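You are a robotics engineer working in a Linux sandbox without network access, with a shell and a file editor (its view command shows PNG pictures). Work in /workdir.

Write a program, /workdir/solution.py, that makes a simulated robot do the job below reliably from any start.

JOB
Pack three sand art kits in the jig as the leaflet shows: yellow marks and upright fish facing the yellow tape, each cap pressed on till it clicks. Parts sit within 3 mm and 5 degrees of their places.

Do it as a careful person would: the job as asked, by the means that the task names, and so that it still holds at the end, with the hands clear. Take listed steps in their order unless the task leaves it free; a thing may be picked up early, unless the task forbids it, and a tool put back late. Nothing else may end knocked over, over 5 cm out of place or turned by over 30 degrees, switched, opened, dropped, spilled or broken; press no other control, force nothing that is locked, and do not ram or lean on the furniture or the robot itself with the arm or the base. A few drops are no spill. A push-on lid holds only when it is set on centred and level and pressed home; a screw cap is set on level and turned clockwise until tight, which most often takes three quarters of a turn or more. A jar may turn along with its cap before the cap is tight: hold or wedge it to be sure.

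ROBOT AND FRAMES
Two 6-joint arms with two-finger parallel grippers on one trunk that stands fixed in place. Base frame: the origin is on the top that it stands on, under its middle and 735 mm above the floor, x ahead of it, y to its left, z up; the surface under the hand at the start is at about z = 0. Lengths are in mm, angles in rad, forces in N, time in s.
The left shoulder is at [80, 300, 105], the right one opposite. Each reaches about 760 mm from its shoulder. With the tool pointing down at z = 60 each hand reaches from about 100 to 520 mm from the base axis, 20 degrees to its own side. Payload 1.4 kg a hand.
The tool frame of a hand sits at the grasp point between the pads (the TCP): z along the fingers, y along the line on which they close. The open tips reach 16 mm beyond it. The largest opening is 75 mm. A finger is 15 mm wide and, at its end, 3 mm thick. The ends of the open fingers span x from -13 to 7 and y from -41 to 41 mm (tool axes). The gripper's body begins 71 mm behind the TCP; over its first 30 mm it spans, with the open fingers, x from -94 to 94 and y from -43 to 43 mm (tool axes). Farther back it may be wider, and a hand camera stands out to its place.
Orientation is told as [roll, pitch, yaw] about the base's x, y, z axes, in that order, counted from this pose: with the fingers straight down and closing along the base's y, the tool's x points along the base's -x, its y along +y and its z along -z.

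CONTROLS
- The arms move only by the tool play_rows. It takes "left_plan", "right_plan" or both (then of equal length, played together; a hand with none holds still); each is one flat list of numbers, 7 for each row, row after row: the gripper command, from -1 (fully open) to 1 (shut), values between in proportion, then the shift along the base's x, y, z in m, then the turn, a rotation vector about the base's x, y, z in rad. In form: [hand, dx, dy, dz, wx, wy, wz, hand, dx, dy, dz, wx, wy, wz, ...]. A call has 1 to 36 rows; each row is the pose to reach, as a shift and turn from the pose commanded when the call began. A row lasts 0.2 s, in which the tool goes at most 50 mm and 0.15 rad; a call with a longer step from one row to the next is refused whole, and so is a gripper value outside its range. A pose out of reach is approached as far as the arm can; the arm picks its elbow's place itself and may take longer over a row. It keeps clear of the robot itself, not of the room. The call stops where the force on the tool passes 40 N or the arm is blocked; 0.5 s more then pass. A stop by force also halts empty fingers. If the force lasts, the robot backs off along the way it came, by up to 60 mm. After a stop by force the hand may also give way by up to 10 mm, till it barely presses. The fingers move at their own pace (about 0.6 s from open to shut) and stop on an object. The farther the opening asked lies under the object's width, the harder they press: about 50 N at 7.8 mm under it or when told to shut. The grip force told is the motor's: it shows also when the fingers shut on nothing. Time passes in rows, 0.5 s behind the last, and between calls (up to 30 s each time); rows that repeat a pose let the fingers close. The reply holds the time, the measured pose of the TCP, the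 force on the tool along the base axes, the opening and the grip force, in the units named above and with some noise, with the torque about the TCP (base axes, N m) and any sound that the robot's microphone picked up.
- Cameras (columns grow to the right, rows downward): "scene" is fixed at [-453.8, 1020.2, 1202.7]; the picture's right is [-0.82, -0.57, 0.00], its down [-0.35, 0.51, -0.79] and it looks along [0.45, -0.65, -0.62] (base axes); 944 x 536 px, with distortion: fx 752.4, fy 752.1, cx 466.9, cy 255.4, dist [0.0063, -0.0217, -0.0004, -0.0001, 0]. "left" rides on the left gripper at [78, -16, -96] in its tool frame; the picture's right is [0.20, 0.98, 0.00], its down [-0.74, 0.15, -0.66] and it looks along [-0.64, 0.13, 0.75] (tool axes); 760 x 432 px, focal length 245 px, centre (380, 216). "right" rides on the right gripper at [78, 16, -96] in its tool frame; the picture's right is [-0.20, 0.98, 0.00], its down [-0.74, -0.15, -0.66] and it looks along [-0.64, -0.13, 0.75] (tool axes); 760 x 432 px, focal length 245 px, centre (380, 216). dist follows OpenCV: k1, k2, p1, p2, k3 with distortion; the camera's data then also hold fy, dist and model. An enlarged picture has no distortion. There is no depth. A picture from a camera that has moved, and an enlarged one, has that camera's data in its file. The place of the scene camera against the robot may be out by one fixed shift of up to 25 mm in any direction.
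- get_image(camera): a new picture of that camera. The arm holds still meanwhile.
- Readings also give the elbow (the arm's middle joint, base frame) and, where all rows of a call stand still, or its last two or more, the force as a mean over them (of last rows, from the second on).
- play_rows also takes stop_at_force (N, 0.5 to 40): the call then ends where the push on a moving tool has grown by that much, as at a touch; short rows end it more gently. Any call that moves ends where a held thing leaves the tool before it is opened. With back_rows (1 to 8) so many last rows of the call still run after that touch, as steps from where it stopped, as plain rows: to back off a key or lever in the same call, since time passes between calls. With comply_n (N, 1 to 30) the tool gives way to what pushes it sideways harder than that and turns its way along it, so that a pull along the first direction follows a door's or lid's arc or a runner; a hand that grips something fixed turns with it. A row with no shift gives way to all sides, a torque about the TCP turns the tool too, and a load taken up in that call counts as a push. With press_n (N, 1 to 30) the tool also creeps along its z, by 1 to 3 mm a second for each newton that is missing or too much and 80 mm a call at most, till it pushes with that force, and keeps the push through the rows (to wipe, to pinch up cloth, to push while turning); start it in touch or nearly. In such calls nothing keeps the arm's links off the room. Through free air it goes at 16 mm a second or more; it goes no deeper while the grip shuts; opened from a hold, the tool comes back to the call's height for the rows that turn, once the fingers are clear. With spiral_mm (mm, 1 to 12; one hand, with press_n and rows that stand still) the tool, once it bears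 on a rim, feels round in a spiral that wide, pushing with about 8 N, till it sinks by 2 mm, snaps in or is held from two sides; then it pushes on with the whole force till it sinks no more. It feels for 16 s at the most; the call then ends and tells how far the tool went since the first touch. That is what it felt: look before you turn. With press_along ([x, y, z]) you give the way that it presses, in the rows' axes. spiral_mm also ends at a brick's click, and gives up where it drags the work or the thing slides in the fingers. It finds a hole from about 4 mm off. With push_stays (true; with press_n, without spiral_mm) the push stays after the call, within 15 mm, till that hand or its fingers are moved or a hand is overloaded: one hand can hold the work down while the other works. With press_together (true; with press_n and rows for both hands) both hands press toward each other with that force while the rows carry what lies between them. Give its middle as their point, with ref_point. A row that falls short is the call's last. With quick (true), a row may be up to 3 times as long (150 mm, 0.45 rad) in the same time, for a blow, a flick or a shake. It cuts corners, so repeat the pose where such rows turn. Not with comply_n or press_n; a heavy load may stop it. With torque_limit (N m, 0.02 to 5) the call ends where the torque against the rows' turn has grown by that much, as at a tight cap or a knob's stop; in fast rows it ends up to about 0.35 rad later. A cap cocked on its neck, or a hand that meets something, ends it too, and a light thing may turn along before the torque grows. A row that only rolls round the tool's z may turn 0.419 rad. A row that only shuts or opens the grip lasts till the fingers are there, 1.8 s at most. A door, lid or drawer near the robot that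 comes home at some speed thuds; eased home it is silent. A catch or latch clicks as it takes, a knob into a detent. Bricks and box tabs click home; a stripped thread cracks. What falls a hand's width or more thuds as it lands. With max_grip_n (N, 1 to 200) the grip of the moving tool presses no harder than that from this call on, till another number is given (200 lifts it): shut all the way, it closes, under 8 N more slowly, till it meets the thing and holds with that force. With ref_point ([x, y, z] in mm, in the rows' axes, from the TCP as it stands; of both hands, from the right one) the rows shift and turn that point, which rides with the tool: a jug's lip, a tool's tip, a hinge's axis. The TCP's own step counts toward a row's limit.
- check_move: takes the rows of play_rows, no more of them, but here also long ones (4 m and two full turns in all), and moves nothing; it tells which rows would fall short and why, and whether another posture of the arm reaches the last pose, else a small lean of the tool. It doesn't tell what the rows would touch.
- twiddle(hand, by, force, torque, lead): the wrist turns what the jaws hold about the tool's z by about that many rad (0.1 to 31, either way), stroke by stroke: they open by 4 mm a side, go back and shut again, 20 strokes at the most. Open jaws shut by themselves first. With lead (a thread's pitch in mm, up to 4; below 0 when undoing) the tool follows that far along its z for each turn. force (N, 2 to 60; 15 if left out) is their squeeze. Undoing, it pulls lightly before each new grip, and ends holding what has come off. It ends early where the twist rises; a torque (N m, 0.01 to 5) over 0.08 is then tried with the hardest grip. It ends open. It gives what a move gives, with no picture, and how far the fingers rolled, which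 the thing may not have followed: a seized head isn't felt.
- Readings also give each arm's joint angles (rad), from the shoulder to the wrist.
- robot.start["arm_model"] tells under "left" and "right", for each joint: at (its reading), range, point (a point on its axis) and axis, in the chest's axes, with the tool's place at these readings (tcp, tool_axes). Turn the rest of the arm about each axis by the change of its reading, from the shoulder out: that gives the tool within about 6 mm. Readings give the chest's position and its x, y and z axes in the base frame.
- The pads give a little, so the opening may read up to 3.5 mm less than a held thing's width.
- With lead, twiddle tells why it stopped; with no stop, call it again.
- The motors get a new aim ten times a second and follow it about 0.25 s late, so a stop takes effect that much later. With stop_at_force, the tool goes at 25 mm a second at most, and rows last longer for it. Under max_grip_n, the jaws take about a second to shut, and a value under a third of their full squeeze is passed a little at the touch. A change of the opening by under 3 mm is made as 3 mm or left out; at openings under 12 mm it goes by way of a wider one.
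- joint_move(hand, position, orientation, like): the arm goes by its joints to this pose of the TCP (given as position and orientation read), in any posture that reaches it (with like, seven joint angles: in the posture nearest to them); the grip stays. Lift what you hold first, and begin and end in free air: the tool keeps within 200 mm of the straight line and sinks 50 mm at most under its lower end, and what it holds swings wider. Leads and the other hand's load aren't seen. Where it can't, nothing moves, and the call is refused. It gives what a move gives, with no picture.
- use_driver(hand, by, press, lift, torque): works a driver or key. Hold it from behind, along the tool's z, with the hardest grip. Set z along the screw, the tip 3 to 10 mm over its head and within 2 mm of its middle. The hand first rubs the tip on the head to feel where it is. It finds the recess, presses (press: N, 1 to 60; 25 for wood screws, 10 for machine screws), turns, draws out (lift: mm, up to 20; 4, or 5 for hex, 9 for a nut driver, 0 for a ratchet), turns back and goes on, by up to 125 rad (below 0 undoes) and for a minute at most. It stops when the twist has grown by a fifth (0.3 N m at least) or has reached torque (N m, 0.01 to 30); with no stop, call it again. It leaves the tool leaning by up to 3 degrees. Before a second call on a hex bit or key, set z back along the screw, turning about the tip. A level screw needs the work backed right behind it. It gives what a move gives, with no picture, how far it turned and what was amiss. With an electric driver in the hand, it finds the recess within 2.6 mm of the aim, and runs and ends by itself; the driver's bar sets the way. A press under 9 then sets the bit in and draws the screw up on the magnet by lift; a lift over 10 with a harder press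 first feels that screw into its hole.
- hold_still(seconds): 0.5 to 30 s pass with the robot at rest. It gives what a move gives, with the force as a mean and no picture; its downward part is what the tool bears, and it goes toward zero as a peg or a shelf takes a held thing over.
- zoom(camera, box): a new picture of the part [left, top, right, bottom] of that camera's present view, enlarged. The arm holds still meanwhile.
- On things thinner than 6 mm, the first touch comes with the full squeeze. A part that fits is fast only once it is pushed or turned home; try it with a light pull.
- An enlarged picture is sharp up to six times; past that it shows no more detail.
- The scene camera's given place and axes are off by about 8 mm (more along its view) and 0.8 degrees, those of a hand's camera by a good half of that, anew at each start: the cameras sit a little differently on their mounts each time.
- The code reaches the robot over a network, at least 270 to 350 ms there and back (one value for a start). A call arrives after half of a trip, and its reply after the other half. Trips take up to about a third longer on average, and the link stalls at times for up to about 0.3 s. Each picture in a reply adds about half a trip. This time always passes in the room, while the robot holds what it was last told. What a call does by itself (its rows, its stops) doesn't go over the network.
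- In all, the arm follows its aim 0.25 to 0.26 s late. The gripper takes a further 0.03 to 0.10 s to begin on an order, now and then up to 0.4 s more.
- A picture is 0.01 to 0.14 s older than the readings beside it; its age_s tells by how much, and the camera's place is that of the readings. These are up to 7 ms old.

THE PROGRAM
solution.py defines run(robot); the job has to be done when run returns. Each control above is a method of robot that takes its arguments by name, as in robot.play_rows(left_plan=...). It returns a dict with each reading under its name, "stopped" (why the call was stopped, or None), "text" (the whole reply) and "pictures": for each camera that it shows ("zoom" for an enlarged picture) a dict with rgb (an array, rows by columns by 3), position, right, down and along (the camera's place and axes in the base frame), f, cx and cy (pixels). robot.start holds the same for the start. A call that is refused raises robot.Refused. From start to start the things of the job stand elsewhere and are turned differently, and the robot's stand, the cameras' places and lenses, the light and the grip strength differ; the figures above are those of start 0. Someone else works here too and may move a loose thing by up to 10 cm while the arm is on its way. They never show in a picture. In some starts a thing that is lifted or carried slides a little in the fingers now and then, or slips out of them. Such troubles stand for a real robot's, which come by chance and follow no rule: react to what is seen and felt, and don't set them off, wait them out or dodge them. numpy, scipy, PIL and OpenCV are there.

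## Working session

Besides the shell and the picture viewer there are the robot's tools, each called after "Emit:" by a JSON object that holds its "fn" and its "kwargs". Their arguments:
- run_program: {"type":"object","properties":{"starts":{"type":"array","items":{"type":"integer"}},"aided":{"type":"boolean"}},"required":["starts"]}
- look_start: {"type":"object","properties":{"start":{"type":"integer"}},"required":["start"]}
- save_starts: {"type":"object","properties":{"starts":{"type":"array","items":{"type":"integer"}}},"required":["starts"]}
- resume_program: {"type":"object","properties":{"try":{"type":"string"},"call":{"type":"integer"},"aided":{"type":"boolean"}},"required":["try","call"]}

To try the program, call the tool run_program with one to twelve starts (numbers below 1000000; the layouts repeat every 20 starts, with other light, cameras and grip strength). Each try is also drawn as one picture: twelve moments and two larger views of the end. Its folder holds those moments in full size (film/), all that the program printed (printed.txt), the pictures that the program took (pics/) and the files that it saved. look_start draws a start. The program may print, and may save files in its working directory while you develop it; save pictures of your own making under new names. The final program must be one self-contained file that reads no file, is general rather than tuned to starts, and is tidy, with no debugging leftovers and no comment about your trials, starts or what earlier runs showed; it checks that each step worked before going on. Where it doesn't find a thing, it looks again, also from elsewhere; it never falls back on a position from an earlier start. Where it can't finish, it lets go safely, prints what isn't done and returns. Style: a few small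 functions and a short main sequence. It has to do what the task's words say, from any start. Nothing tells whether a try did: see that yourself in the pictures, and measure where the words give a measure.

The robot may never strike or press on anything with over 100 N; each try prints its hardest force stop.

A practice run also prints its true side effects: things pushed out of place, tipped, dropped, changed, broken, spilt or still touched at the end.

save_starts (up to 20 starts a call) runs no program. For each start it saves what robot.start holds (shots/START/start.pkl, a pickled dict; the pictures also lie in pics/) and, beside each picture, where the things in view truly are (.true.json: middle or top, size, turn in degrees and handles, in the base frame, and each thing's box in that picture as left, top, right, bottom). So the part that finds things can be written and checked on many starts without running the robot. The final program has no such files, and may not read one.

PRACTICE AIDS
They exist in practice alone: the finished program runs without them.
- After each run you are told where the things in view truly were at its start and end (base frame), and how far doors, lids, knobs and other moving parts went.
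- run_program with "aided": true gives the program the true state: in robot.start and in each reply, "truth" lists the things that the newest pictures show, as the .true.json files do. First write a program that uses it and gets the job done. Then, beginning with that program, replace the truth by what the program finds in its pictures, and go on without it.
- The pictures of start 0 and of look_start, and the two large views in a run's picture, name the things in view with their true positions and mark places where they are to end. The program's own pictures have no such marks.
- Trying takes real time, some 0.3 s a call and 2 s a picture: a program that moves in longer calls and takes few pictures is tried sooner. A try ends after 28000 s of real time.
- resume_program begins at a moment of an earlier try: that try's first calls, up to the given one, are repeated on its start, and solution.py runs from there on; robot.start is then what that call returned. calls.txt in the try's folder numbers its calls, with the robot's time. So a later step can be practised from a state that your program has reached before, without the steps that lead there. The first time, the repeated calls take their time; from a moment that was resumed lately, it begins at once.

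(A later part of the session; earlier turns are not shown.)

```bash
cd /workdir && cat src/j_survey.py
```

```text
# ---------------------------------------------------------------- finding the things

TABLE_AREA = (130, 460, -560, 620)
RACK_SLOTS = ((BOARD, -50, (0.8, 1, 0.3), (1.5, 0.3, 0.8)), (STRIP, 33, (1, 1, 0.3), (2.5, 1.5, 3)), (STICK, 85, (1, 1, 0.3), (3, 3, 0)))

# How a thing may lie, give or take some mm in height and degrees in tilt, and how well it must then fit a picture.
Rests = namedtuple('Rests', 'poses uneven merit')
LEVEL, ON_TRAY = Rests([HERE], (0, 0), 0.42), Rests([shift(z=9), shift(z=21) @ turn('x', 90)], (4, 3), 0.6)


def tumbled(shape):
    """How a dropped part may have come to rest: standing, or lying and rolled any way."""
    lying = turn('y', 0 if shape is CAP else 90) @ shift(*-shape.bounds.mean(1))
    poses = [HERE] + [turn('x', roll) @ lying for roll in range(0, 360, 30 if shape is CAP else 90)]
    return Rests([shift(z=5 - apply(pose, shape.marks)[:, 2].min()) @ pose for pose in poses], (5, 10), 0.6 if shape is CAP else 0.5)


def near(thing, reach):
    return ((thing.last if thing.lost() else thing.world())[:2, 3:] + (-reach, reach)).ravel()


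def park(cell):
    for arm in sorted(cell.arms, key=lambda arm: bool(arm.hold)):
        arm.park()


def confirm(cell, thing, rests, reach):
    """Looks from close by where a thing is believed to be, and tells whether it is within reach of that."""
    view = cell.overview(thing.world()[:2, 3])
    if thing.depth:
        view = view.camera.picture(apply(thing.world(), thing.shape.marks * 3))
    return cell.find(view, thing, rests, near(thing, reach), True)


def locate(cell, things, rests, area):
    """Searches an area for lost things, by the scene camera and then by the hands from one place after
    another.  What is glimpsed must also show in a second view from close by."""
    x0, x1, y0, y1 = area
    for attempt in range(10):
        if attempt:
            view = cell.overview(((x0 + x1) / 2, y0 + (y1 - y0) * (0.1 + 0.8 * ((attempt * 0.618 + 0.1) % 1))))
        else:
            view = cell.scene.picture(np.array(list(itertools.product((x0, x1), (y0, y1), (0, 100)))))
        for thing in [thing for thing in things if thing.lost() and cell.find(view, thing, rests, area, False)]:
            if not confirm(cell, thing, rests, 80):
                thing.lose()
        if not any(thing.lost() for thing in things):
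            return
    raise Setback('something of the job is not to be seen')


def calibrate(cell):
    """Finds the jig, the rack and the tray, and learns from them how far the arms are out.
    If the pictures contradict each other, it begins anew."""
    _, rack, tray = fixtures = cell.all(JIG, RACK, TRAY)
    for _ in range(3):
        cell.forget()
        locate(cell, fixtures, LEVEL, TABLE_AREA)
        marks = np.concatenate([apply(thing.world(), thing.shape.marks) for thing in (rack, tray)])
        cell.keep_out = surroundings(marks[:, 1].min(), marks[:, 1].max(), apply(rack.world(), RACK.marks)[:, 0].max())
        for arm in cell.arms[::-1]:
            for thing in sorted(fixtures, key=lambda thing: -arm.side * thing.world()[1, 3])[:2] * 2:
                cell.overview(thing.world()[:2, 3], arm)
        park(cell)
        if cell.mistrust < 3.2:
            return


def survey(cell):
    """Finds all the things of the job."""
    _, rack, tray = [cell.add(shape) for shape in (JIG, RACK, TRAY)]
    for y in ROWS:
        cell.add(CASE, tray, shift(58, y, 11), spread(HERE, (0.8, 0.8, 0.3), (0.5, 0.3, 0.8)), 14)
        for shape, x, mm, degrees in RACK_SLOTS:
            cell.add(shape, rack, shift(x, y, 12), spread(HERE, mm, degrees), 21.5)
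    for arm in cell.arms:
        arm.follow(np.linspace(arm.posture() - (0, 0.35, 0, 0, 0, 0), REST, 20))
    calibrate(cell)
    for thing in cell.all(JIG, RACK, TRAY):
        thing.heading = thing.world()[:3, 0]
    locate(cell, [cell.add(CAP, depth=10) for _ in POCKETS], ON_TRAY, near(tray, 160))


def take_stock(cell, kind):
    """Looks anew for whatever may have been moved or dropped."""
    park(cell)
    if cell.mistrust > 6:
        calibrate(cell)
    loose = [part for part in cell.all(kind.shape) if not part.parent]
    for thing in cell.all(JIG, RACK, TRAY) + loose:
        usual = (ON_TRAY if thing.shape is CAP else tumbled(thing.shape)) if thing in loose else LEVEL
        if thing.lost() or not confirm(cell, thing, usual, 130):
            thing.lose()
            locate(cell, [thing], tumbled(thing.shape) if thing in loose else LEVEL, near(thing, 250))
```

```bash
cd /workdir && cat src/k_act.py
```

```text
# ---------------------------------------------------------------- handling parts

def corners(thing, low=-np.inf, high=np.inf):
    """The corners of a thing, or of its slice between two heights."""
    bounds = np.vstack([thing.shape.bounds[:2], thing.shape.bounds[2].clip(low, high)])
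    return apply(thing.world(), np.array(list(itertools.product(*bounds))))


def slip(part):
    """How a held part may have slid and swung between the pads."""
    return spread(inv(part.local), (5, 0.1, 7), (0.2, 7, 0.2))


def note_hold(arm, part, kind, grasp, local):
    """Notes that a part lies flat between the pads, as near to this pose in the tool's frame as that allows."""
    pose = kind.pose[grasp]
    off = untwist(local @ pose) * (1, 0, 1, 0, 1, 0)
    part.put(arm.tool, twist(off) @ inv(pose), spread(pose, (0.8, 0.3, 0.8), (0.6, 0.8, 0.6)))
    arm.hold = Hold(part, kind, grasp, arm.gap)


def watch(cell, watcher, holder, point):
    """Brings the free hand's camera to where it sees a held part side on, and finds how that sits in the fingers."""
    part, kind, grasp, _ = holder.hold
    note_hold(holder, part, kind, grasp, part.local)
    tool, before = holder.tool.world(), inv(part.local)
    watcher.aim_at(point, 300, [0.8 * side * tool[:3, 1] + 0.6 * UP for side in (-1, 1)])
    cell.observe(cell.look(watcher), holder.tool)
    view = watcher.camera.picture(np.vstack([corners(part), tool[:3, 3] + np.r_[np.eye(3), -np.eye(3)] * 70]))
    cell.track(view, part, slip(part), (20, -20, 40, -40, 60, -60, 80, -80) if kind is CAPS else ())
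    if kind is CAPS and (flip := cell.flip(view, part, part.world())) is not None:
        part.put(holder.tool, part.local @ flip, slip(part))
    if separation(before, inv(part.local)) > 14:
        holder.hold = holder.hold._replace(grasp=kind.nearest(inv(part.local)))
        raise Setback(f'a {kind.name} has slid in the fingers')


def close_in(cell, arm, kind, part, grasp, spin):
    """Brings the open fingers round a part, guided by the hand's camera.  In the other hand,
    a thin part may be seen end on and hardly show."""
    def goal(back):
        return part.world() @ spin @ kind.pose[grasp] @ shift(z=-back)

    handed, back = arm.other().hold, kind.standoff[grasp]
    for step in (back, 10):
        view = arm.camera.picture(corners(part))
        if part.parent and not handed:
            seen = cell.observe(view, part, 0.2)
        else:
            doubt = spread(HERE, 4, 2) if handed else level_doubt(part.world(), 6, 6, 2, 2)
            seen = cell.track(view, part, doubt).merit > 0.25
        if not seen and not (handed and kind in (STRIPS, STICKS)):
            raise Setback(f'a {kind.name} is not where it was')
        if step == back and not handed and arm.solve(shift(z=part.depth + 7) @ goal(0))[1] < 0:
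            raise Setback(f'a {kind.name} could not be lifted with this grasp')
        arm.slide(goal(step))
    cell.observe(arm.camera.picture(corners(part)), part)
    arm.slide(goal(4))
    arm.slide(goal(0))


def take(cell, arm, kind, part, grasp, spin):
    """Closes the fingers on a part.  If that fails, they open and draw back."""
    width, pose = kind.width[grasp], part.world() @ spin @ kind.pose[grasp]
    arm.set_gap(kind.gap[grasp])
    arm.reach(*pose @ shift(z=-kind.standoff[grasp] - np.array([25, 12, 0])))
    view, start = cell.look(arm), arm.tool.world()
    if part.parent in cell.things and not cell.observe(view, part.parent) and part.parent.shape in (RACK, TRAY):
        raise Setback(f'the holder of a {kind.name} is not where it was')
    try:
        close_in(cell, arm, kind, part, grasp, spin)
        arm.set_gap(0, kind.force)
        if not max(width - 4.5, 0.5) < arm.gap < width + 3:
            raise Setback(f'the fingers missed a {kind.name}')
    except Setback:
        with contextlib.suppress(Setback):
            arm.set_gap(kind.gap[grasp])
        arm.slide(start)
        raise
    note_hold(arm, part, kind, grasp, inv(arm.tool.world()) @ part.world() @ spin)


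def let_go(arm, way=None):
    """Opens the fingers and draws them back, by a step in the tool's frame or else till they are clear."""
    (_, kind, grasp, _), arm.hold = arm.hold, None
    arm.set_gap(kind.gap[grasp])
    arm.slide(arm.tool.world() @ (shift(z=-kind.standoff[grasp]) if way is None else way))


def lifted(cell, arm, holder, point):
    """Whether a rack or tray has come up at this point of it, along with a part that is stuck there."""
    cell.probe.put(None, holder.world(), level_doubt(holder.world(), 4, 2, 8, 5))
    view = arm.camera.picture()
    if cell.measure(view, holder).merit > 0.6:
        return False
    found = cell.measure(view, holder, cell.probe)
    return found.merit < 0.25 or (found.pose @ inv(holder.world()) @ point)[2] > point[2] + 7


def pick_up(cell, arm, kind, part, grasp, spin):
    """Takes a part and draws it straight up; if it is stuck in its holder, it is put down again."""
    holder, local, foot = part.parent, part.local, part.world()[:, 3]
    take(cell, arm, kind, part, grasp, spin)
    start = arm.tool.world()
    for rise in np.arange(4, part.depth + HOVER + 3, 7):
        if rise < part.depth + 7 or arm.solve(shift(z=rise) @ start)[1] > 0:
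            arm.slide(shift(z=rise) @ start, pace=4)
    if holder and holder.shape in (RACK, TRAY):
        holder.loosen(level_doubt(holder.world(), 1.5, 0.7))
        if lifted(cell, arm, holder, foot):
            arm.slide(start, pace=5)
            part.put(holder, local, spread(HERE, 1, 2))
            let_go(arm)
            raise Setback(f'a {kind.name} was stuck in its holder')
    if arm.solve(shift(z=part.depth + HOVER + 15) @ start)[1] > 0.03:
        arm.slide(shift(z=part.depth + HOVER + 15) @ start)


def hand_over(cell, giver, taker, grasp):
    part, kind, held, _ = giver.hold
    pose, ease = meeting(giver, taker, inv(part.local), kind.pose[grasp], kind.standoff[[held, grasp]] + 25, cell.obstacles())
    if ease < 0.03:
        kind.shares[held, grasp] /= 2
        raise Setback('the hands have no place to meet')
    taker.park()
    giver.reach(pose @ inv(part.local))
    watch(cell, taker, giver, corners(part).mean(0))
    take(cell, taker, kind, part, grasp, HERE)
    let_go(giver, shift(z=-kind.standoff[held] - 20))


def seated(cell, view, part):
    """Finds how far down in its seat a part is, and tells whether the view agrees that it is there."""
    found = cell.track(view, part, spread(HERE, (0.5, 0.5, 15), 0.3))
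    return found.merit > 0.2 or found.count < 90


class Insertion:
    """Puts the part that an arm holds into a seat, while the other hand's camera watches."""

    def __init__(self, cell, arm, seat, spin):
        self.cell, self.arm, self.watcher, self.seat, self.spin, self.offset = cell, arm, arm.other(), seat, spin, HERE
        self.part, self.kind, self.grasp, _ = arm.hold
        self.deepest = self.kind.sink(seat.depth)[self.grasp]
        for self.tilt in np.linspace(0, self.kind.tilt, 4):
            if arm.solve(self.goal(-HOVER - 8))[1] > 0.08:
                break

    def goal(self, sink):
        pose = self.seat.parent.world() @ self.seat.local @ self.spin @ self.offset
        return entry(self.arm, pose, self.seat.depth, sink, self.tilt) @ inv(self.part.local)

    def approach(self):
        self.watcher.park()
        self.arm.reach(self.goal(-HOVER - 25), self.goal(-HOVER - 12), self.goal(-HOVER))
        self.cell.observe(self.cell.look(self.arm), self.seat.parent)
        watch(self.cell, self.watcher, self.arm, corners(self.part, high=0).mean(0))
        self.line_up(-HOVER)

    def line_up(self, sink):
        """Holds the part over the seat and finds with both cameras how the two lie to each other."""
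        self.arm.slide(self.goal(sink), pace=8)
        self.seat.parent.loosen(level_doubt(self.seat.parent.world(), 0.2, 0.1))
        foot, seen = corners(self.part, high=50), False
        for arm in (self.watcher, self.arm):
            view = arm.camera.picture(np.vstack([foot, foot - UP * 40]))
            seen |= self.cell.observe(view, self.seat.parent)
            if arm is self.watcher:
                self.cell.track(view, self.part, slip(self.part))
            else:
                self.cell.observe(view, self.part)
        if not seen:
            raise Setback(f'the place for a {self.kind.name} is not where it was')

    def lower(self):
        """Lowers the part step by step and tells whether it went in; if it is held up, it is raised again."""
        sinks = [sink for sink in (-4, 0, 9, 19, 31, 45) if sink < self.deepest - 4] + [self.deepest]
        for step, sink in enumerate(sinks):
            self.arm.slide(self.goal(sink), pace=4)
            lag = ((self.arm.tool.world() - self.goal(sink)) @ self.part.local)[2, 3]
            say('      lag', sink, [], [float(lag)], 'lead', self.arm.lead)
            if lag > 6.5:
                self.arm.push(UP * 3 - self.arm.lead, 4)
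                self.arm.slide(*[self.goal(above) for above in sinks[step::-1] if above < sink - lag - 5], self.goal(-HOVER), pace=6)
                return False
        self.arm.relax()
        return True

    def release(self):
        """Lets the part sink to the bottom of its seat; what stays in plain view is looked at straight away."""
        self.part.settle(self.seat)
        if self.seat.depth > 50:
            return let_go(self.arm, shift(*self.arm.tool.world()[2, :3] * 10))
        let_go(self.arm)
        if not any(seated(self.cell, arm.camera.picture(corners(self.part)), self.part) for arm in (self.watcher, self.arm)):
            self.part.lose()
            raise Setback(f'a {self.kind.name} is not in its place')

    def run(self):
        snaps = self.cell.snaps
        self.approach()
        for _ in range(4):
            say('      poke', untwist(self.offset), 'tilt', self.tilt)
            self.arm.lead = np.zeros(3)
            self.line_up(-8)
            if self.lower():
                self.release()
                self.part.home = self.kind is CAPS and self.cell.snaps > snaps
                return
            self.offset = twist(RNG.normal(size=6) * (1, 0.7, 0, 0, 0, 0.012))
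        raise Setback(f'a {self.kind.name} would not go in')


def inspect(cell, part):
    """Looks at the top of a case from its front to see that a part is in it, since an empty slot is as white
    as the rim.  Gives the view that shows the part, or None if neither hand gets such a view."""
    case, empty = part.parent, False
    for arm in cell.arms[::1 if case.world()[1, 1] < 0 else -1] * 2:
        mouth = case.world() @ part.seat.local @ shift(z=part.seat.depth)
        arm.other().park()
        arm.aim_at(mouth[:3, 3], 270, [0.7 * (UP - mouth[:3, 1])])
        cell.look(arm)
        view = arm.camera.picture(corners(case, low=70))
        _, back, up = (inv(mouth) @ view.camera.world())[:3, 3]
        if cell.observe(view, case) and -back > 0.5 * up:
            seated(cell, view, part)
            rim = np.median(hues(view, case.world(), (-2, 18, -8, 1), 108), 0)
            slot = hues(view, case.world() @ part.seat.local, part.shape.bounds[:2], part.seat.depth)
            empty = np.percentile(np.linalg.norm(slot - rim, axis=1), 90) < 0.11
            say('      inspect', arm.name, np.degrees(np.arctan2(-back, up)), np.percentile(np.linalg.norm(slot - rim, axis=1), 90))
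            if not empty:
                return view
        else:
            say('      inspect NO', arm.name, np.degrees(np.arctan2(-back, up)))
    if empty:
        part.lose()
        raise Setback('a part is not in its case')


def poise(cell, thing, point, sides, gap):
    """Brings the fingertips of the better arm, so far apart, to just over a point on top of a thing.
    Gives the arm, and the pose of its tool with the tips' lowest corner at that point."""
    angles = np.array(list(itertools.product(sides, range(-45, 46, 5), (-8, 0, 8))))
    poses = shift(*point) @ np.array([turn('ZYX', row) for row in angles]) @ DOWN @ shift(z=-16)
    scores = []
    for arm in cell.arms:
        joints, margin = arm.solve(shift(z=[[0], [25]]) @ thing.world() @ poses)
        room = cell.obstacles(but=[thing]).clearance(arm, joints[1], hand_balls(arm.side, gap))
        scores.append(np.minimum(margin.min(0) / 0.12, room / 20).clip(max=1) - abs(angles) @ (0, 0.01, 0.04))
    index, best = np.unravel_index((scores + RNG.normal(size=np.shape(scores)) * 0.02).argmax(), np.shape(scores))
    arm, pose = cell.arms[index], shift(z=6 * abs(poses[best, 2, 0])) @ poses[best]
    arm.other().park()
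    arm.set_gap(gap)
    arm.reach(*shift(z=[50, 37, 25]) @ thing.world() @ pose)
    cell.look(arm)
    for rise in (25, 20, 6):
        cell.observe(arm.camera.picture(corners(thing, low=thing.shape.bounds[2, 1] - 50)), thing)
        arm.slide(shift(z=rise) @ thing.world() @ pose, pace=6)
    return arm, thing.world() @ pose


def square_up(cell, strip):
    """Lays a strip flat against the back of its pocket, by pinching its top together with the board behind it.
    The opening tells whether the fingers were too low and met the case, or too high and missed the strip."""
    arm, pose = poise(cell, strip.parent, (strip.seat.local[0, 3], 0.8, 108), FACES, 30)
    rise = 1.5
    for _ in range(5):
        arm.slide(shift(z=rise) @ pose, pace=4)
        arm.set_gap(6, 5)
        gap = arm.gap
        arm.set_gap(30)
        say('      square', rise, gap)
        if 7.5 < gap < 14:
            break
        rise += 1.5 if gap >= 14 else -1.5
    arm.slide(shift(z=25) @ pose, pace=8)


def press(cell, kind, part):
    """Presses a part home with the fingertips.  On a cap they stand astride the tab, and press till it clicks."""
    gap, force, snaps = (14, 31, cell.snaps) if kind is CAPS else (0, 10, cell.snaps)
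    arm, pose = poise(cell, part, (0, 0, kind.shape.boxes[0, 2, 1]), EDGES if kind is BOARDS else FACES, gap)
    arm.lead = np.zeros(3)
    while cell.snaps == snaps and (arm.force[2] < force or arm.lead[2] > -15) and arm.lead[2] > -120:
        arm.push(-UP * (8 if arm.force[2] < 20 else 5), 3)
    arm.relax()
    part.home = cell.snaps > snaps or kind is not CAPS
    arm.slide(shift(z=25) @ pose, pace=8)
    if not part.home:
        part.depth, part.seat = part.depth - part.proud(), None
        raise Setback('a cap did not click')
    part.settle(part.seat)


def finish(cell, kind, part):
    """Sees to it that a part which was let go in its seat is there, straight and all the way down."""
    for attempt in range(3 if part.seat.depth > 50 else 0):
        view = inspect(cell, part)
        say('      skew', kind is STRIPS and view and skew(view, part.parent.world() @ part.seat.local), part.proud())
        if not (view and kind is STRIPS and part.proud() < 3 and (attempt == 0 or abs(skew(view, part.parent.world() @ part.seat.local)) > 3)):
            break
        square_up(cell, part)
    if kind is CAPS or part.proud() >= 3:
        press(cell, kind, part)
    part.home = True


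def set_down(cell, arm):
    """Lays the held part on a free spot of the table."""
    part, kind, grasp, _ = arm.hold
    rests = np.array([shift(z=-4) @ pose for pose in tumbled(part.shape).poses])
    spots = twist(RNG.uniform((*TABLE_AREA[::2], 0, 0, 0, -np.pi), (*TABLE_AREA[1::2], 0, 0, 0, np.pi), (4000, 6)))
    poses = spots @ rests[RNG.integers(len(rests), size=len(spots))] @ inv(part.local)
    joints, margin = arm.solve(shift(z=[[0], [30]]) @ poses)
    room = cell.obstacles(arm).clearance(arm, joints[0], hand_balls(arm.side, kind.gap[grasp]))
    best = np.min([margin.min(0) * 200, arm.gauge()(joints[1]).min(1), room + 15], 0).argmax()
    arm.travel(joints[1, best])
    arm.slide(poses[best], pace=5)
    part.put(None, part.world(), spread(HERE, 3, 3))
    let_go(arm)


# ---------------------------------------------------------------- the job

def plan(cell, kind, seats):
    """The part to be packed next, its seat, the route there, and how the part is to be turned at both ends."""
    def tables(thing, pose, depth, tilt, but):
        obstacles = cell.obstacles(but=but)
        scores, spins = np.array([ease(arm, kind, pose, depth, obstacles, tilt) for arm in cell.arms]).transpose(1, 0, 2)
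        for failed, index, grasp in cell.failures:
            if failed is thing:
                scores[index, grasp] /= 2
        return scores, spins.astype(int)

    holders = [arm for arm in cell.arms if arm.hold]
    if holders:
        parts, taking = [holders[0].hold.part], np.zeros((1, 2, 2, len(kind.pose)), int)
        taking[0, 0, cell.arms.index(holders[0]), holders[0].hold.grasp] = 1
    else:
        parts = [part for part in cell.all(kind.shape) if not part.seat]
        taking = [tables(part, part.world(), part.depth, 0, [part]) for part in parts]
    seats = [seat for seat in seats if not any(thing.seat is seat for thing in cell.things)]
    leaving = [tables(seat, seat.parent.world() @ seat.local, seat.depth, kind.tilt,
                      [part for part in parts if part.parent is seat.parent]) for seat in seats]
    routes = [[best_route(kind, start[0], end[0]) for end in leaving] for start in taking]
    costs = np.minimum([[cost for cost, _ in row] for row in routes], 99)
    p, s = min(zip(*linear_sum_assignment(costs)), key=lambda pair: costs[pair] - 50 * parts[pair[0]].rides(cell.all(JIG)[0]))
    if costs[p, s] == 99:
        cell.failures.clear()
        raise Setback(f'no {kind.name} can be brought to its place')
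    route = routes[p][s][1]
    return parts[p], seats[s], route, kind.turns[[taking[p][1][route[0]], leaving[s][1][route[-1]]]]


def advance(cell, kind, seats):
    """Takes the next step with a part: picks it up, hands it over, puts it in or sees it home."""
    for part in cell.all(kind.shape):
        if part.seat and not part.home:
            return finish(cell, kind, part)
    part, seat, route, spins = plan(cell, kind, seats)
    arm, holds = cell.arms[route[0][0]], any(arm.hold for arm in cell.arms)
    try:
        if not holds:
            arm.other().park()
            pick_up(cell, arm, kind, part, route[0][1], spins[0])
        elif len(route) > 1:
            hand_over(cell, arm, arm.other(), route[1][1])
        else:
            Insertion(cell, arm, seat, spins[1]).run()
    except Setback:
        cell.failures.append((seat if holds else part, *route[-1 if holds else 0]))
        raise


def unpacked(cell, kind):
    return len(POCKETS) - sum(part.home for part in cell.all(kind.shape))


def pack(cell, kind, seats):
    """Fills the seats with parts of one kind.  For loose parts, and after a setback, the robot first takes stock."""
    setbacks, unsure = 0, any(not part.parent for part in cell.all(kind.shape))
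    while unpacked(cell, kind):
        try:
            if unsure:
                take_stock(cell, kind)
            unsure = False
            advance(cell, kind, seats)
        except Setback:
            setbacks, unsure = setbacks + 1, True
            cell.mistrust += 1
            if setbacks > 12:
                raise


def withdraw(cell):
    """Lays down what is still held, and takes both hands clear."""
    for arm in sorted(cell.arms, key=lambda arm: bool(arm.hold)):
        with contextlib.suppress(Setback, cell.robot.Refused):
            if arm.hold:
                set_down(cell, arm)
            arm.park()


def run(robot):
    cell = Cell(robot)
    contents = {BOARDS: ((0, 5.6, 2), 106), STRIPS: ((-22, -2.73, 2), 106), STICKS: ((28.05, -2.71, 2), 106),
                CAPS: ((0, 0, 93.6), 14.4)}
    try:
        survey(cell)
        pack(cell, CASES, [Seat(cell.all(JIG)[0], shift(x, 0, 10.5), 29.5) for x in POCKETS])
        for kind, (place, depth) in contents.items():
            pack(cell, kind, [Seat(case, shift(*place), depth) for case in cell.all(CASE)])
    except (Setback, robot.Refused) as trouble:
        missing = [f'{unpacked(cell, kind)} x {kind.name}' for kind in (CASES, *contents) if unpacked(cell, kind)]
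        print(f'Gave up: {trouble}.  Not packed: {", ".join(missing)}.')
    withdraw(cell)
```

```bash
cd /workdir && cat src/a_head.py src/b_shapes.py src/c_vision.py
```

```text
"""Packs three sand art kits in the jig, in the order of the leaflet.

Lengths are in mm.  A pose is a 4x4 matrix.  A part's own frame stands in the middle of its foot:
x to the right as seen from its front, y to its back, z up.
"""
import contextlib
import functools
import itertools
from collections import namedtuple

import cv2
import numpy as np
from scipy.optimize import linear_sum_assignment
from scipy.spatial.transform import Rotation

RNG = np.random.default_rng(0)


class Setback(Exception):
    """A step didn't work; the robot takes stock and plans anew."""


# ---------------------------------------------------------------- poses

def shift(x=0.0, y=0.0, z=0.0):
    step = np.stack(np.broadcast_arrays(x, y, z), -1)
    pose = np.tile(np.eye(4), step.shape[:-1] + (1, 1))
    pose[..., :3, 3] = step
    return pose


def turn(axis, degrees):
    pose = np.eye(4)
    pose[:3, :3] = Rotation.from_euler(axis, degrees, degrees=True).as_matrix()
    return pose


def twist(step):
    """The poses for steps of the form [x, y, z, rotation vector]."""
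    step = np.asarray(step, float)
    pose = np.zeros(step.shape[:-1] + (4, 4))
    pose[..., :3, :3] = Rotation.from_rotvec(step[..., 3:].reshape(-1, 3)).as_matrix().reshape(step.shape[:-1] + (3, 3))
    pose[..., :3, 3], pose[..., 3, 3] = step[..., :3], 1
    return pose


def untwist(pose):
    return np.concatenate([pose[..., :3, 3], Rotation.from_matrix(pose[..., :3, :3]).as_rotvec()], -1)


def inv(pose):
    return np.linalg.inv(pose)


def dot(a, b):
    return (a * b).sum(-1)


def apply(pose, points):
    return points @ np.swapaxes(pose[..., :3, :3], -1, -2) + pose[..., None, :3, 3]


def separation(a, b, lever=70):
    """How far poses are apart; a turn counts as it moves the end of a lever."""
    return np.linalg.norm(untwist(inv(a) @ b) * np.repeat((1, lever), 3), axis=-1)


def spread(frame, mm=1.0, degrees=np.degrees(1)):
    """Six columns: steps of these sizes along and about the axes of a frame."""
    axes, origin = frame[:3, :3], frame[:3, 3]
    steps = np.block([[axes, np.cross(origin, axes.T).T], [np.zeros((3, 3)), axes]])
    return steps * np.r_[np.ones(3) * mm, np.ones(3) * np.radians(degrees)]


HERE, NOWHERE, DOWN, UP = np.eye(4), shift(z=-9000), turn('y', 180), np.array([0.0, 0.0, 1.0])


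# ---------------------------------------------------------------- shapes

COLOURS = dict(table=(165, 178, 170), brown=(160, 139, 103), pit=(104, 87, 64), tape=(216, 228, 138),
               wood=(174, 162, 128), bar=(158, 136, 104), white=(195, 204, 195), hole=(150, 153, 142),
               red=(196, 94, 96), label=(219, 212, 140), fish=(227, 236, 159), card=(188, 196, 185),
               stick=(239, 228, 183), blister=(201, 209, 199), black=(85, 88, 85),
               yellow=(225, 205, 85), green=(95, 170, 115), blue=(90, 110, 200))
OPPONENT = np.array([[0.09, 0.09, 0.09], [1, -1, 0], [0.32, 0.32, -0.64]], np.float32).T


class Shape:
    """A thing's faces, each a quadrilateral with a paint, marks along their edges, and the boxes
    (x0, x1, y0, y1, z0, z1) that it fills.  A `finer` shape has truer colours, but no edges to rely on."""

    def __init__(self, faces, boxes=None, finer=None):
        self.faces, self.quads, self.finer = faces, np.array([quad for quad, _ in faces], float), finer or self
        self.paint = np.array([paint for _, paint in faces])
        self.boxes = np.reshape(boxes or np.c_[self.quads.min((0, 1)), self.quads.max((0, 1))], (-1, 3, 2))
        self.bounds = np.c_[self.boxes.min((0, 2)), self.boxes.max((0, 2))]
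        ends = {tuple(sorted([tuple(a), tuple(b)])) for quad in self.quads.round(3)
                for a, b in zip(quad, np.roll(quad, 1, 0)) if (a != b).any()}
        marks, steps = [], []
        for a, b in np.array(sorted(ends)):
            count = int(np.linalg.norm(b - a) / 0.6) + 1
            marks.append(a + np.outer(np.arange(count) + 0.5, b - a) / count)
            steps.append(np.tile((b - a) / count, (count, 1)))
        self.marks, self.steps = np.concatenate(marks), np.concatenate(steps)

    def carrying(self, riders):
        return Shape(self.faces + [face for shape, pose in riders for face in placed(shape.faces, pose)]) if riders else self


def ring(x0, x1, y0, y1, z):
    return np.array([[x0, y0, z], [x1, y0, z], [x1, y1, z], [x0, y1, z]], float)


def loft(low, high, paints):
    """The faces between two rings; of a box, these are its front, right, back and left."""
    paints = itertools.cycle(paints.split())
    return [([low[i - 1], low[i], high[i], high[i - 1]], next(paints)) for i in np.roll(range(len(low)), -1)]


def block(x0, x1, y0, y1, z0, z1, paint, sides=None):
    low, high = ring(x0, x1, y0, y1, z0), ring(x0, x1, y0, y1, z1)
    return loft(low, high, sides or paint) + [(high, paint), (low[::-1], paint)]


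def hollow(x, y, length, width, top, depth, bevel, paint, inside):
    """An opening in a top face, with a bevelled mouth."""
    mouth, neck, floor = [ring(x - length / 2 - b, x + length / 2 + b, y - width / 2 - b, y + width / 2 + b, z)
                          for b, z in ((bevel, top), (0, top - bevel), (0, top - depth))]
    return ([(mouth, 'opening'), (floor, inside)] + loft(floor[::-1], neck[::-1], inside)
            + (loft(neck[::-1], mouth[::-1], paint) if bevel else []))


def window(length, height, y, z, depth):
    """A clear pane in a front face: the walls behind it show, but what lies beyond them can't be foretold."""
    mouth, floor, *walls = placed(hollow(0, z, length, height, -y, depth, 0, 'white', 'white'), turn('x', 90))
    return [mouth, (floor[0], 'clear'), *walls]


def sticker(x0, x1, y, z0, z1, paint):
    """A patch on a front face."""
    return [([[x0, y, z0], [x1, y, z0], [x1, y, z1], [x0, y, z1]], paint)]


def rod(radius, length, paint):
    angles = np.arange(12) * np.pi / 6
    low = np.c_[radius * np.cos(angles), radius * np.sin(angles), np.zeros(12)]
    high = low + (0, 0, length)
    fans = [[0, i, i + 1, i + 2] for i in range(1, 11, 2)]
    return loft(low, high, paint) + [(high[fan], paint) for fan in fans] + [(low[fan[::-1]], paint) for fan in fans]


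def placed(faces, pose):
    return [(apply(pose, np.array(quad, float)), paint) for quad, paint in faces]


ROWS = (-80, 0, 80)
POCKETS = (-110, 0, 110)
JIG = Shape(block(-167.5, 167.5, -40, 40, 0, 40, 'brown') + sticker(-65.4, 65.4, -40.05, 9.8, 30.6, 'label')
            + [(ring(-160.4, 160.4, -37.15, -24.95, 40.05), 'tape')]
            + [face for x in POCKETS for face in hollow(x, 0, 95.1, 19.95, 40, 29.5, 2.25, 'brown', 'pit')])
RACK = Shape(block(-105, 105, -115, 115, 0, 8.5, 'wood')
             + [face for y in ROWS for face in block(-100, 100, y - 11, y + 11, 8.5, 33.5, 'bar')
                + hollow(-50, y, 88.9, 4.8, 33.5, 21, 0, 'bar', 'pit') + hollow(33, y, 28.9, 8.5, 33.5, 21, 0, 'bar', 'pit')],
             [(-105, 105, -115, 115, 0, 8.5)] + [(-100, 100, y - 11, y + 11, 0, 33.5) for y in ROWS])
TRAY = Shape(block(-114.5, 114.5, -114.5, 114.5, 0, 9, 'wood')
             + [face for y in ROWS for face in block(4, 112, y - 17, y + 17, 9, 25, 'bar')
                + hollow(58, y, 97, 22.4, 25, 14, 0, 'bar', 'pit')],
             [(-114.5, 114.5, -114.5, 114.5, 0, 9)] + [(4, 112, y - 17, y + 17, 0, 25) for y in ROWS])
CASE = Shape(block(-47, 47, -9.5, 9.5, 0, 89.1, 'white')
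             + [face for yaw in (0, 180) for face in placed(window(90, 87, -9.5, 45.5, 19), turn('z', yaw))]
             + block(-49, 49, -11.35, 11.35, 89.1, 93.6, 'white') + sticker(-30, 30, -11.4, 89.4, 93.3, 'tape')
             + block(-47, 47, -9.6, 9.6, 93.6, 108, 'white') + hollow(0, 5.6, 87.6, 3.8, 108, 14, 0.7, 'white', 'hole')
             + hollow(-22, -2.73, 28.7, 9.3, 108, 14, 0.7, 'white', 'hole')
             + hollow(28.05, -2.71, 8.3, 9.3, 108, 14, 0.7, 'white', 'hole'))
BOARD = Shape(block(-42.5, 42.5, -1, 1, 0, 117, 'white', 'fish white card white'))
BACKING = block(-12.5, 12.5, 2.2, 3, 0, 110, 'card')
SACHETS = [face for z, paint in zip(np.arange(6) * 17.5, 'red yellow green blue red green'.split())
           for face in block(-8.4, 8.4, -2, 2.2, z + 5.25, z + 17.25, paint)]
STRIP = Shape(BACKING + block(-10, 10, -3, 2.2, 3, 107, 'blister'), [(-12.5, 12.5, -3, 3, 0, 110)], Shape(BACKING + SACHETS))
STICK = Shape(rod(3, 112, 'stick'))
CAP = Shape(block(-49.5, 49.5, -12, 12, 0, 32.5, 'red') + block(-18, 18, -1.3, 1.3, 32.5, 47.5, 'red')
            + [face for yaw in (0, 180) for face in placed(sticker(-35.1, 35.1, -12.1, 4.9, 27, 'label'), turn('z', yaw))],
            [(-49.5, 49.5, -12, 12, 0, 32.5), (-18, 18, -1.3, 1.3, 0, 47.5)])
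LINK = Shape(block(-38, 38, -38, 38, -30, 290, 'clear'))


@functools.cache
def fingers(gap):
    """The gripper in its tool frame, as the hand's camera sees it."""
    rings = [np.array([[far, 0, z], [near, 0, z], [near, thick, z], [far, min(thick, 4), z]]) for z, near, far, thick
             in ((-63, 7.5, -75, 25), (-45, 7.5, -48.9, 20.05), (-10.6, 7.15, -26.2, 6.33), (16, 6.05, -6.25, 2.66))]
    faces = placed(loft(*rings[:2], 'clear') + loft(*rings[1:3], 'black') + loft(*rings[2:], 'black')
                   + [(rings[3], 'black')], shift(y=gap / 2))
    return Shape(faces + [(quad[::-1] * (1, -1, 1), paint) for quad, paint in faces]
                 + block(-94, 15, -43, 43, -100, -63, 'clear') + block(-80, -8, -36, 36, -260, -100, 'clear'))


# ---------------------------------------------------------------- seeing

FAINT = 0.12    # where the tone changes by less, shading decides which side of an edge is the brighter
Fit = namedtuple('Fit', 'merit count share pose weight pull')


class View:
    """A picture and the pose of its camera."""

    def __init__(self, picture, camera=None):
        self.camera, self.pose = camera, np.eye(4)
        axes = np.stack([picture['right'], picture['down'], picture['along']], 1)
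        self.pose[:3, :3], self.pose[:3, 3] = Rotation.from_matrix(axes).as_matrix(), picture['position']
        self.f, self.centre = picture['f'], np.array([picture['cx'], picture['cy']]) - 0.5
        self.rgb = picture['rgb'].astype(np.float32)
        self.size = np.array(self.rgb.shape[1::-1])
        self.blurs = {}

    def pixels(self, points):
        """Where points, given in the camera's frame, lie in the picture."""
        return points[..., :2] / np.maximum(points[..., 2:], 1.0) * self.f + self.centre

    def rays(self, pixels):
        return np.c_[(pixels - self.centre) / self.f, np.ones(len(pixels))]

    def shows(self, points):
        pixels = self.pixels(points)
        return (points[..., 2] > 15) & np.all((pixels > 3) & (pixels < self.size - 4), -1)

    def sample(self, pixels, blur, feature=np.asarray):
        if (blur, feature) not in self.blurs:
            self.blurs[blur, feature] = feature(cv2.GaussianBlur(self.rgb, (0, 0), blur))
        return cv2.remap(self.blurs[blur, feature], pixels.astype(np.float32), None, cv2.INTER_LINEAR,
                         borderMode=cv2.BORDER_REPLICATE)


def tone(rgb):
    """Brightness and two hues, whose differences depend on neither exposure nor colour cast.
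    Brightness counts for little, as shadows change it."""
    return np.log(rgb + np.float32(12)) @ OPPONENT


def slant(rgb):
    """Cosine and sine of twice the angle at which an edge runs, whichever of its sides is brighter."""
    down, right = np.gradient(np.log(rgb + np.float32(12)), axis=(0, 1))
    xx, yy, xy = dot(right, right), dot(down, down), dot(right, down)
    grain = np.float32(4 * np.median(xx + yy) + 0.012 ** 2)
    return cv2.merge([xx - yy, 2 * xy]) / (xx + yy + grain)[..., None]


class Backdrop:
    """What a camera should see round some rays, of things that stand on the table."""

    def __init__(self, things, camera, rays, margin):
        quads = np.concatenate([apply(inv(camera) @ pose, shape.quads) for shape, pose in things])
        paint = np.concatenate([shape.paint for shape, _ in things])
        normal = np.cross(quads[:, 2] - quads[:, 0], quads[:, 3] - quads[:, 1])
        normal /= np.linalg.norm(normal, axis=1, keepdims=True)
        offset = dot(normal, quads[:, 0])
        seen = (offset < 0) & (quads[..., 2].max(1) > 0)
        seen &= (quads[..., :2] > quads[..., 2:] * (rays[:, :2].min(0) - margin)).any(1).all(1)
        seen &= (quads[..., :2] < quads[..., 2:] * (rays[:, :2].max(0) + margin)).any(1).all(1)
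        self.sides = np.cross(np.roll(quads, -1, 1), quads)[seen].transpose(1, 2, 0).astype(np.float32)
        self.normal, self.offset = normal[seen].astype(np.float32), offset[seen].astype(np.float32)
        self.opening = paint[seen] == 'opening'
        light = np.where(paint[seen] == 'black', 1, 0.79 + 0.21 * np.maximum(normal[seen] @ camera[2, :3], 0))
        colours = np.array([COLOURS.get(name, (np.nan,) * 3) for name in paint[seen]]).reshape(-1, 3)
        self.tones = tone(np.vstack([colours * light[:, None], COLOURS['table']]))

    def cast(self, rays):
        """The depth and the tone that each ray meets; the tone is NaN where it can't be foretold."""
        rays = rays.astype(np.float32)
        within = np.all([rays @ side >= 0 for side in self.sides], 0)
        depth = np.where(within, self.offset / np.minimum(rays @ self.normal.T, -1e-9), np.inf)
        for column in np.flatnonzero(self.opening):
            rows = np.flatnonzero(within[:, column])
            level = depth[rows, column, None]
            depth[rows] = np.where((depth[rows] > level - 0.01) & (depth[rows] < level + 0.01), np.inf, depth[rows])
        depth = np.c_[depth, np.full(len(rays), 1e9)]
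        return depth.min(1), self.tones[depth.argmin(1)]


def in_sight(view, shape, pose, others):
    """The share of a thing that is in the picture and not behind other things."""
    points = apply(inv(view.pose) @ pose, shape.marks[::len(shape.marks) // 200 + 1])
    rays = view.rays(view.pixels(points))
    return (view.shows(points) & (Backdrop(others, view.pose, rays, 0).cast(rays)[0] > points[:, 2] - 8)).mean()


def outline(view, shape, pose, others, reach, count):
    """Points on a thing's visible edges: their places in its frame, the normals in the picture and
    the change of tone between `reach` pixels to either side."""
    local = inv(view.pose) @ pose
    points = apply(local, shape.marks)
    pixels = view.pixels(points)
    step = view.pixels(points + shape.steps @ local[:3, :3].T) - pixels
    length = (np.linalg.norm(step, axis=1) + 1e-9) * view.shows(points)
    pitch = max(3.0, length.sum() / (8 * count))
    chosen = np.flatnonzero(np.diff(np.floor(np.cumsum(length) / pitch), prepend=0))
    if not len(chosen):
        return np.zeros((0, 3)), np.zeros((0, 2)), np.zeros((0, 3))
    rays = view.rays(pixels[chosen])
    backdrop = Backdrop([(shape, pose)] + others, view.pose, rays, (reach + 3) / view.f)
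    chosen = chosen[backdrop.cast(rays)[0] > points[chosen, 2] - 0.3]
    normal = step[chosen, ::-1] * (-1, 1) / length[chosen, None]
    ahead, behind, *wide = [backdrop.cast(view.rays(pixels[chosen] + normal * r))[1]
                            for r in (reach, -reach, reach + 3, -reach - 3)]
    change = ahead - behind
    useful = np.flatnonzero((np.linalg.norm(change, axis=1) > 0.025) & np.isfinite(sum(wide)[:, 0]))
    useful = useful[np.unique(np.linspace(0, len(useful) - 1, min(count, len(useful))).astype(int))]
    return shape.marks[chosen[useful]], normal[useful], change[useful].astype(np.float32)


def agreement(view, poses, edges, reach):
    """For each pose, from -1 to 1, how well the picture shows the outline there."""
    marks, normal, change = edges
    if len(marks) < 8:
        return np.zeros(len(poses))
    local = (inv(view.pose) @ poses).astype(np.float32)
    x, y, z = [local[:, row] @ np.c_[marks, np.ones(len(marks))].T.astype(np.float32) for row in range(3)]
    scale = np.float32(view.f) / np.maximum(z, 1)
    pixels = cv2.merge([x * scale, y * scale])
    ahead, behind = [view.sample(pixels + np.float32(view.centre + normal * r), reach / 2, tone) for r in (reach, -reach)]
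    seen = cv2.split(ahead - behind)
    size = dot(change, change)
    match = 2 * sum(a * b for a, b in zip(seen, change.T)) / (sum(a * a for a in seen) + size + 0.001)
    across, down = normal.T.astype(np.float32)
    cos, sin = cv2.split(view.sample(pixels + np.float32(view.centre), reach / 2, slant))
    match = np.where(size < FAINT ** 2, cos * (across ** 2 - down ** 2) + sin * 2 * across * down, match)
    weight = np.clip(size, 0.02, 0.03)
    return match @ weight / weight.sum()


def search(view, shape, guess, others, doubt):
    """Narrows a cloud of poses round a guess down to the one that fits the picture best."""
    marks = outline(view, shape, guess, others, 2, 60)[0]
    if len(marks) < 8:
        return guess
    cloud = RNG.normal(size=(3000, doubt.shape[1]))
    moved = view.pixels(apply(inv(view.pose) @ guess @ twist(cloud[:200] @ doubt.T), marks))
    width = np.median(np.linalg.norm(moved - np.median(moved, 0), axis=2))
    extent = np.ptp(np.median(moved, 0), axis=0).max()
    reach, best = 2.0 ** np.clip(np.round(np.log2(min(width / 3, extent / 16) + 1e-6)), 1, 4), guess
    while reach >= 2:
        edges = outline(view, shape, best, others, reach, 130)
        for _ in range(3):
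            poses = guess @ twist(cloud @ doubt.T)
            score = agreement(view, poses, edges, reach) - 0.003 * dot(cloud, cloud)
            order = np.argsort(-score)[:40]
            best, elite = poses[order[0]], cloud[order]
            pick = RNG.integers(40, size=(3, 700))
            cloud = np.vstack([elite, elite[pick[0]] + RNG.uniform(0, 0.7, (700, 1)) * (elite[pick[1]] - elite[pick[2]])
                               + RNG.normal(size=(700, cloud.shape[1])) * 0.25 * reach / max(width, reach)])
        reach /= 2
    return best


def edge_offsets(view, pose, edges):
    """For each outline point: how it moves across the edge with the pose, and the places and
    strengths of the like edges that the picture shows near it."""
    marks, normal, change = edges
    local = inv(view.pose) @ pose
    pixels = view.pixels(apply(local, marks))
    moved = view.pixels(apply(local @ twist(np.diag([1e-2] * 3 + [1e-4] * 3)), marks)) - pixels
    slope = np.einsum('knc,nc->nk', moved, normal) / ([1e-2] * 3 + [1e-4] * 3)
    across = np.arange(-7, 7.1, 0.5)
    line = pixels[:, None] + across[:, None] * normal[:, None]
    profile = sum(view.sample(line + k * normal[:, None, ::-1] * (-1, 1), 0.8) for k in (-2, 0, 2)) / 3
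    rise = np.gradient(profile, 0.5, axis=1) / (profile.mean(1, keepdims=True) + 12) @ OPPONENT
    size = np.linalg.norm(change, axis=1, keepdims=True)
    rise = np.maximum(np.einsum('nsc,nc->ns', rise, change / size), 0.7 * abs(rise[..., 0]) * (size < FAINT))
    before, here, after = rise[:, :-2], rise[:, 1:-1], rise[:, 2:]
    peak = (here > before) & (here >= after) & (here > 0.002)
    place = across[1:-1] + 0.25 * (after - before) / np.maximum(2 * here - before - after, 1e-6)
    return slope, np.where(peak, place, 99), np.where(peak, here ** 2 / (here ** 2 + 0.012 ** 2 + (0.1 * size) ** 2), 0)


def refine(view, shape, guess, pose, others, doubt):
    """Fits a thing's edges to a fraction of a pixel, weighed against the guess and its doubt.  Also gives
    what the picture alone tells of the step from the guess: an information matrix and vector."""
    prior = inv(doubt @ doubt.T + np.diag([1e-6] * 3 + [1e-10] * 3))
    weight, pull = np.zeros((6, 6)), np.zeros(6)
    for widths in ((2.5, 2, 1.5, 1.2), (1.5, 1.2, 1, 0.8, 0.8)):
        edges = outline(view, shape, pose, others, 1, 400)
        if not len(edges[0]):
            break
        slope, place, strength = edge_offsets(view, pose, edges)
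        away, step = untwist(inv(guess) @ pose), np.zeros(6)
        for width in np.repeat(widths, 2):
            share = strength * np.exp(-0.5 * ((place - (slope @ step)[:, None]) / width) ** 2)
            total = share.sum(1) + 1e-9
            aim, trust = (share * place).sum(1) / total, total / (total + 0.15) / 2.5 ** 2
            weight, pull = slope.T * trust @ slope, slope.T @ (trust * (aim + slope @ away))
            step = np.linalg.solve(weight + prior, pull) - away
        pose = pose @ twist(step)
    return pose, weight, pull


def fit(view, shape, riders, guess, others, doubt, tries):
    """A thing's pose in a picture, with the things that ride on it as a help."""
    whole, fits = shape.carrying(riders), []
    while len(fits) < tries and not any(found.merit > 0.7 for found in fits):
        start = search(view, whole, guess, others, doubt)
        carried = [(rider, start @ local) for rider, local in riders]
        pose, weight, pull = refine(view, shape, guess, start, others + carried, doubt)
        edges = outline(view, whole, pose, others, 2, 300)
        merit = agreement(view, pose[None], edges, 2)[0] * min(len(edges[0]) / 90, 1)
        fits.append(Fit(merit, len(edges[0]), in_sight(view, whole, pose, others), pose, weight, pull))
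    return max(fits, key=lambda found: found.merit)


def vote(view, shape, poses, others):
    """From 1 to -1, whether the colours in a picture speak for the first or for the second of two poses of a thing."""
    pixels = view.pixels(apply(inv(view.pose) @ np.array(poses), shape.marks)).reshape(-1, 2)
    pixels = RNG.uniform(*np.clip([pixels.min(0), pixels.max(0)], 0, view.size), (8000, 2))
    rays, seen = view.rays(pixels), view.sample(pixels[None], 1, tone)[0]
    first, second = [Backdrop([(shape.finer, pose)] + others, view.pose, rays, 0).cast(rays)[1] for pose in poses]
    nearer = np.linalg.norm(seen - first, axis=1) < np.linalg.norm(seen - second, axis=1)
    votes = (2 * nearer - 1)[np.linalg.norm(first - second, axis=1) > 0.15]
    return votes.sum() / (len(votes) + 50)


def hues(view, pose, area, z):
    """The hues that a picture shows in a level area (x0, x1, y0, y1) of a frame."""
    points = np.c_[RNG.uniform(*np.reshape(area, (2, 2)).T, (300, 2)), np.full(300, z)]
    return view.sample(view.pixels(apply(inv(view.pose) @ pose, points))[None], 1, tone)[0, :, 1:]


def skew(view, pose):
    """By how many degrees a strip is turned from this pose; the top edge of its card shows as a bright line."""
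    angles = np.arange(-8, 8.1, 0.5)
    poses = pose @ shift(y=np.arange(-4.2, 4.3, 0.2))[:, None] @ twist(np.outer(np.radians(angles), (0, 0, 0, 0, 0, 1)))
    pixels = view.pixels(apply(inv(view.pose) @ poses, np.linspace((-10.5, 2.6, 110), (10.5, 2.6, 110), 22)))
    light = view.sample(pixels.reshape(len(poses), -1, 2), 0.8, tone)[..., 0].reshape(pixels.shape[:-1])
    return angles[(light[6:-6] - np.maximum(light[:-12], light[12:])).mean(2).max(0).argmax()]


def hunt(view, shape, rests, area, vacant):
    """The likeliest poses of a thing that lies at some vacant place in an area (x0, x1, y0, y1), turned any way."""
    size, found = np.ptp(shape.bounds, axis=1).max(), []
    xs, ys = [np.arange(low + (high - low) % size / 2, high + 1, size) for low, high in np.reshape(area, (2, 2))]
    cloud = twist(RNG.uniform(-0.5, 0.5, (2500, 6)) * (size, size, 0, 0, 0, np.radians(30)))
    for x, y, yaw, rest in itertools.product(xs, ys, range(0, 360, 30), rests):
        middle = apply(inv(view.pose), np.array([[x, y, 0]]))
        if view.shows(middle)[0]:
            reach = max(2, round(size / 30 * view.f / middle[0, 2]))
            local = turn('z', yaw) @ rest
            poses = shift(x, y) @ cloud @ local
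            scores = agreement(view, poses, outline(view, shape, shift(x, y) @ local, [], reach, 50), reach) * vacant(poses)
            found.append((scores.max(), poses[scores.argmax()].copy()))
    return [pose for _, pose in sorted(found, key=lambda pair: -pair[0])[:10]]
```

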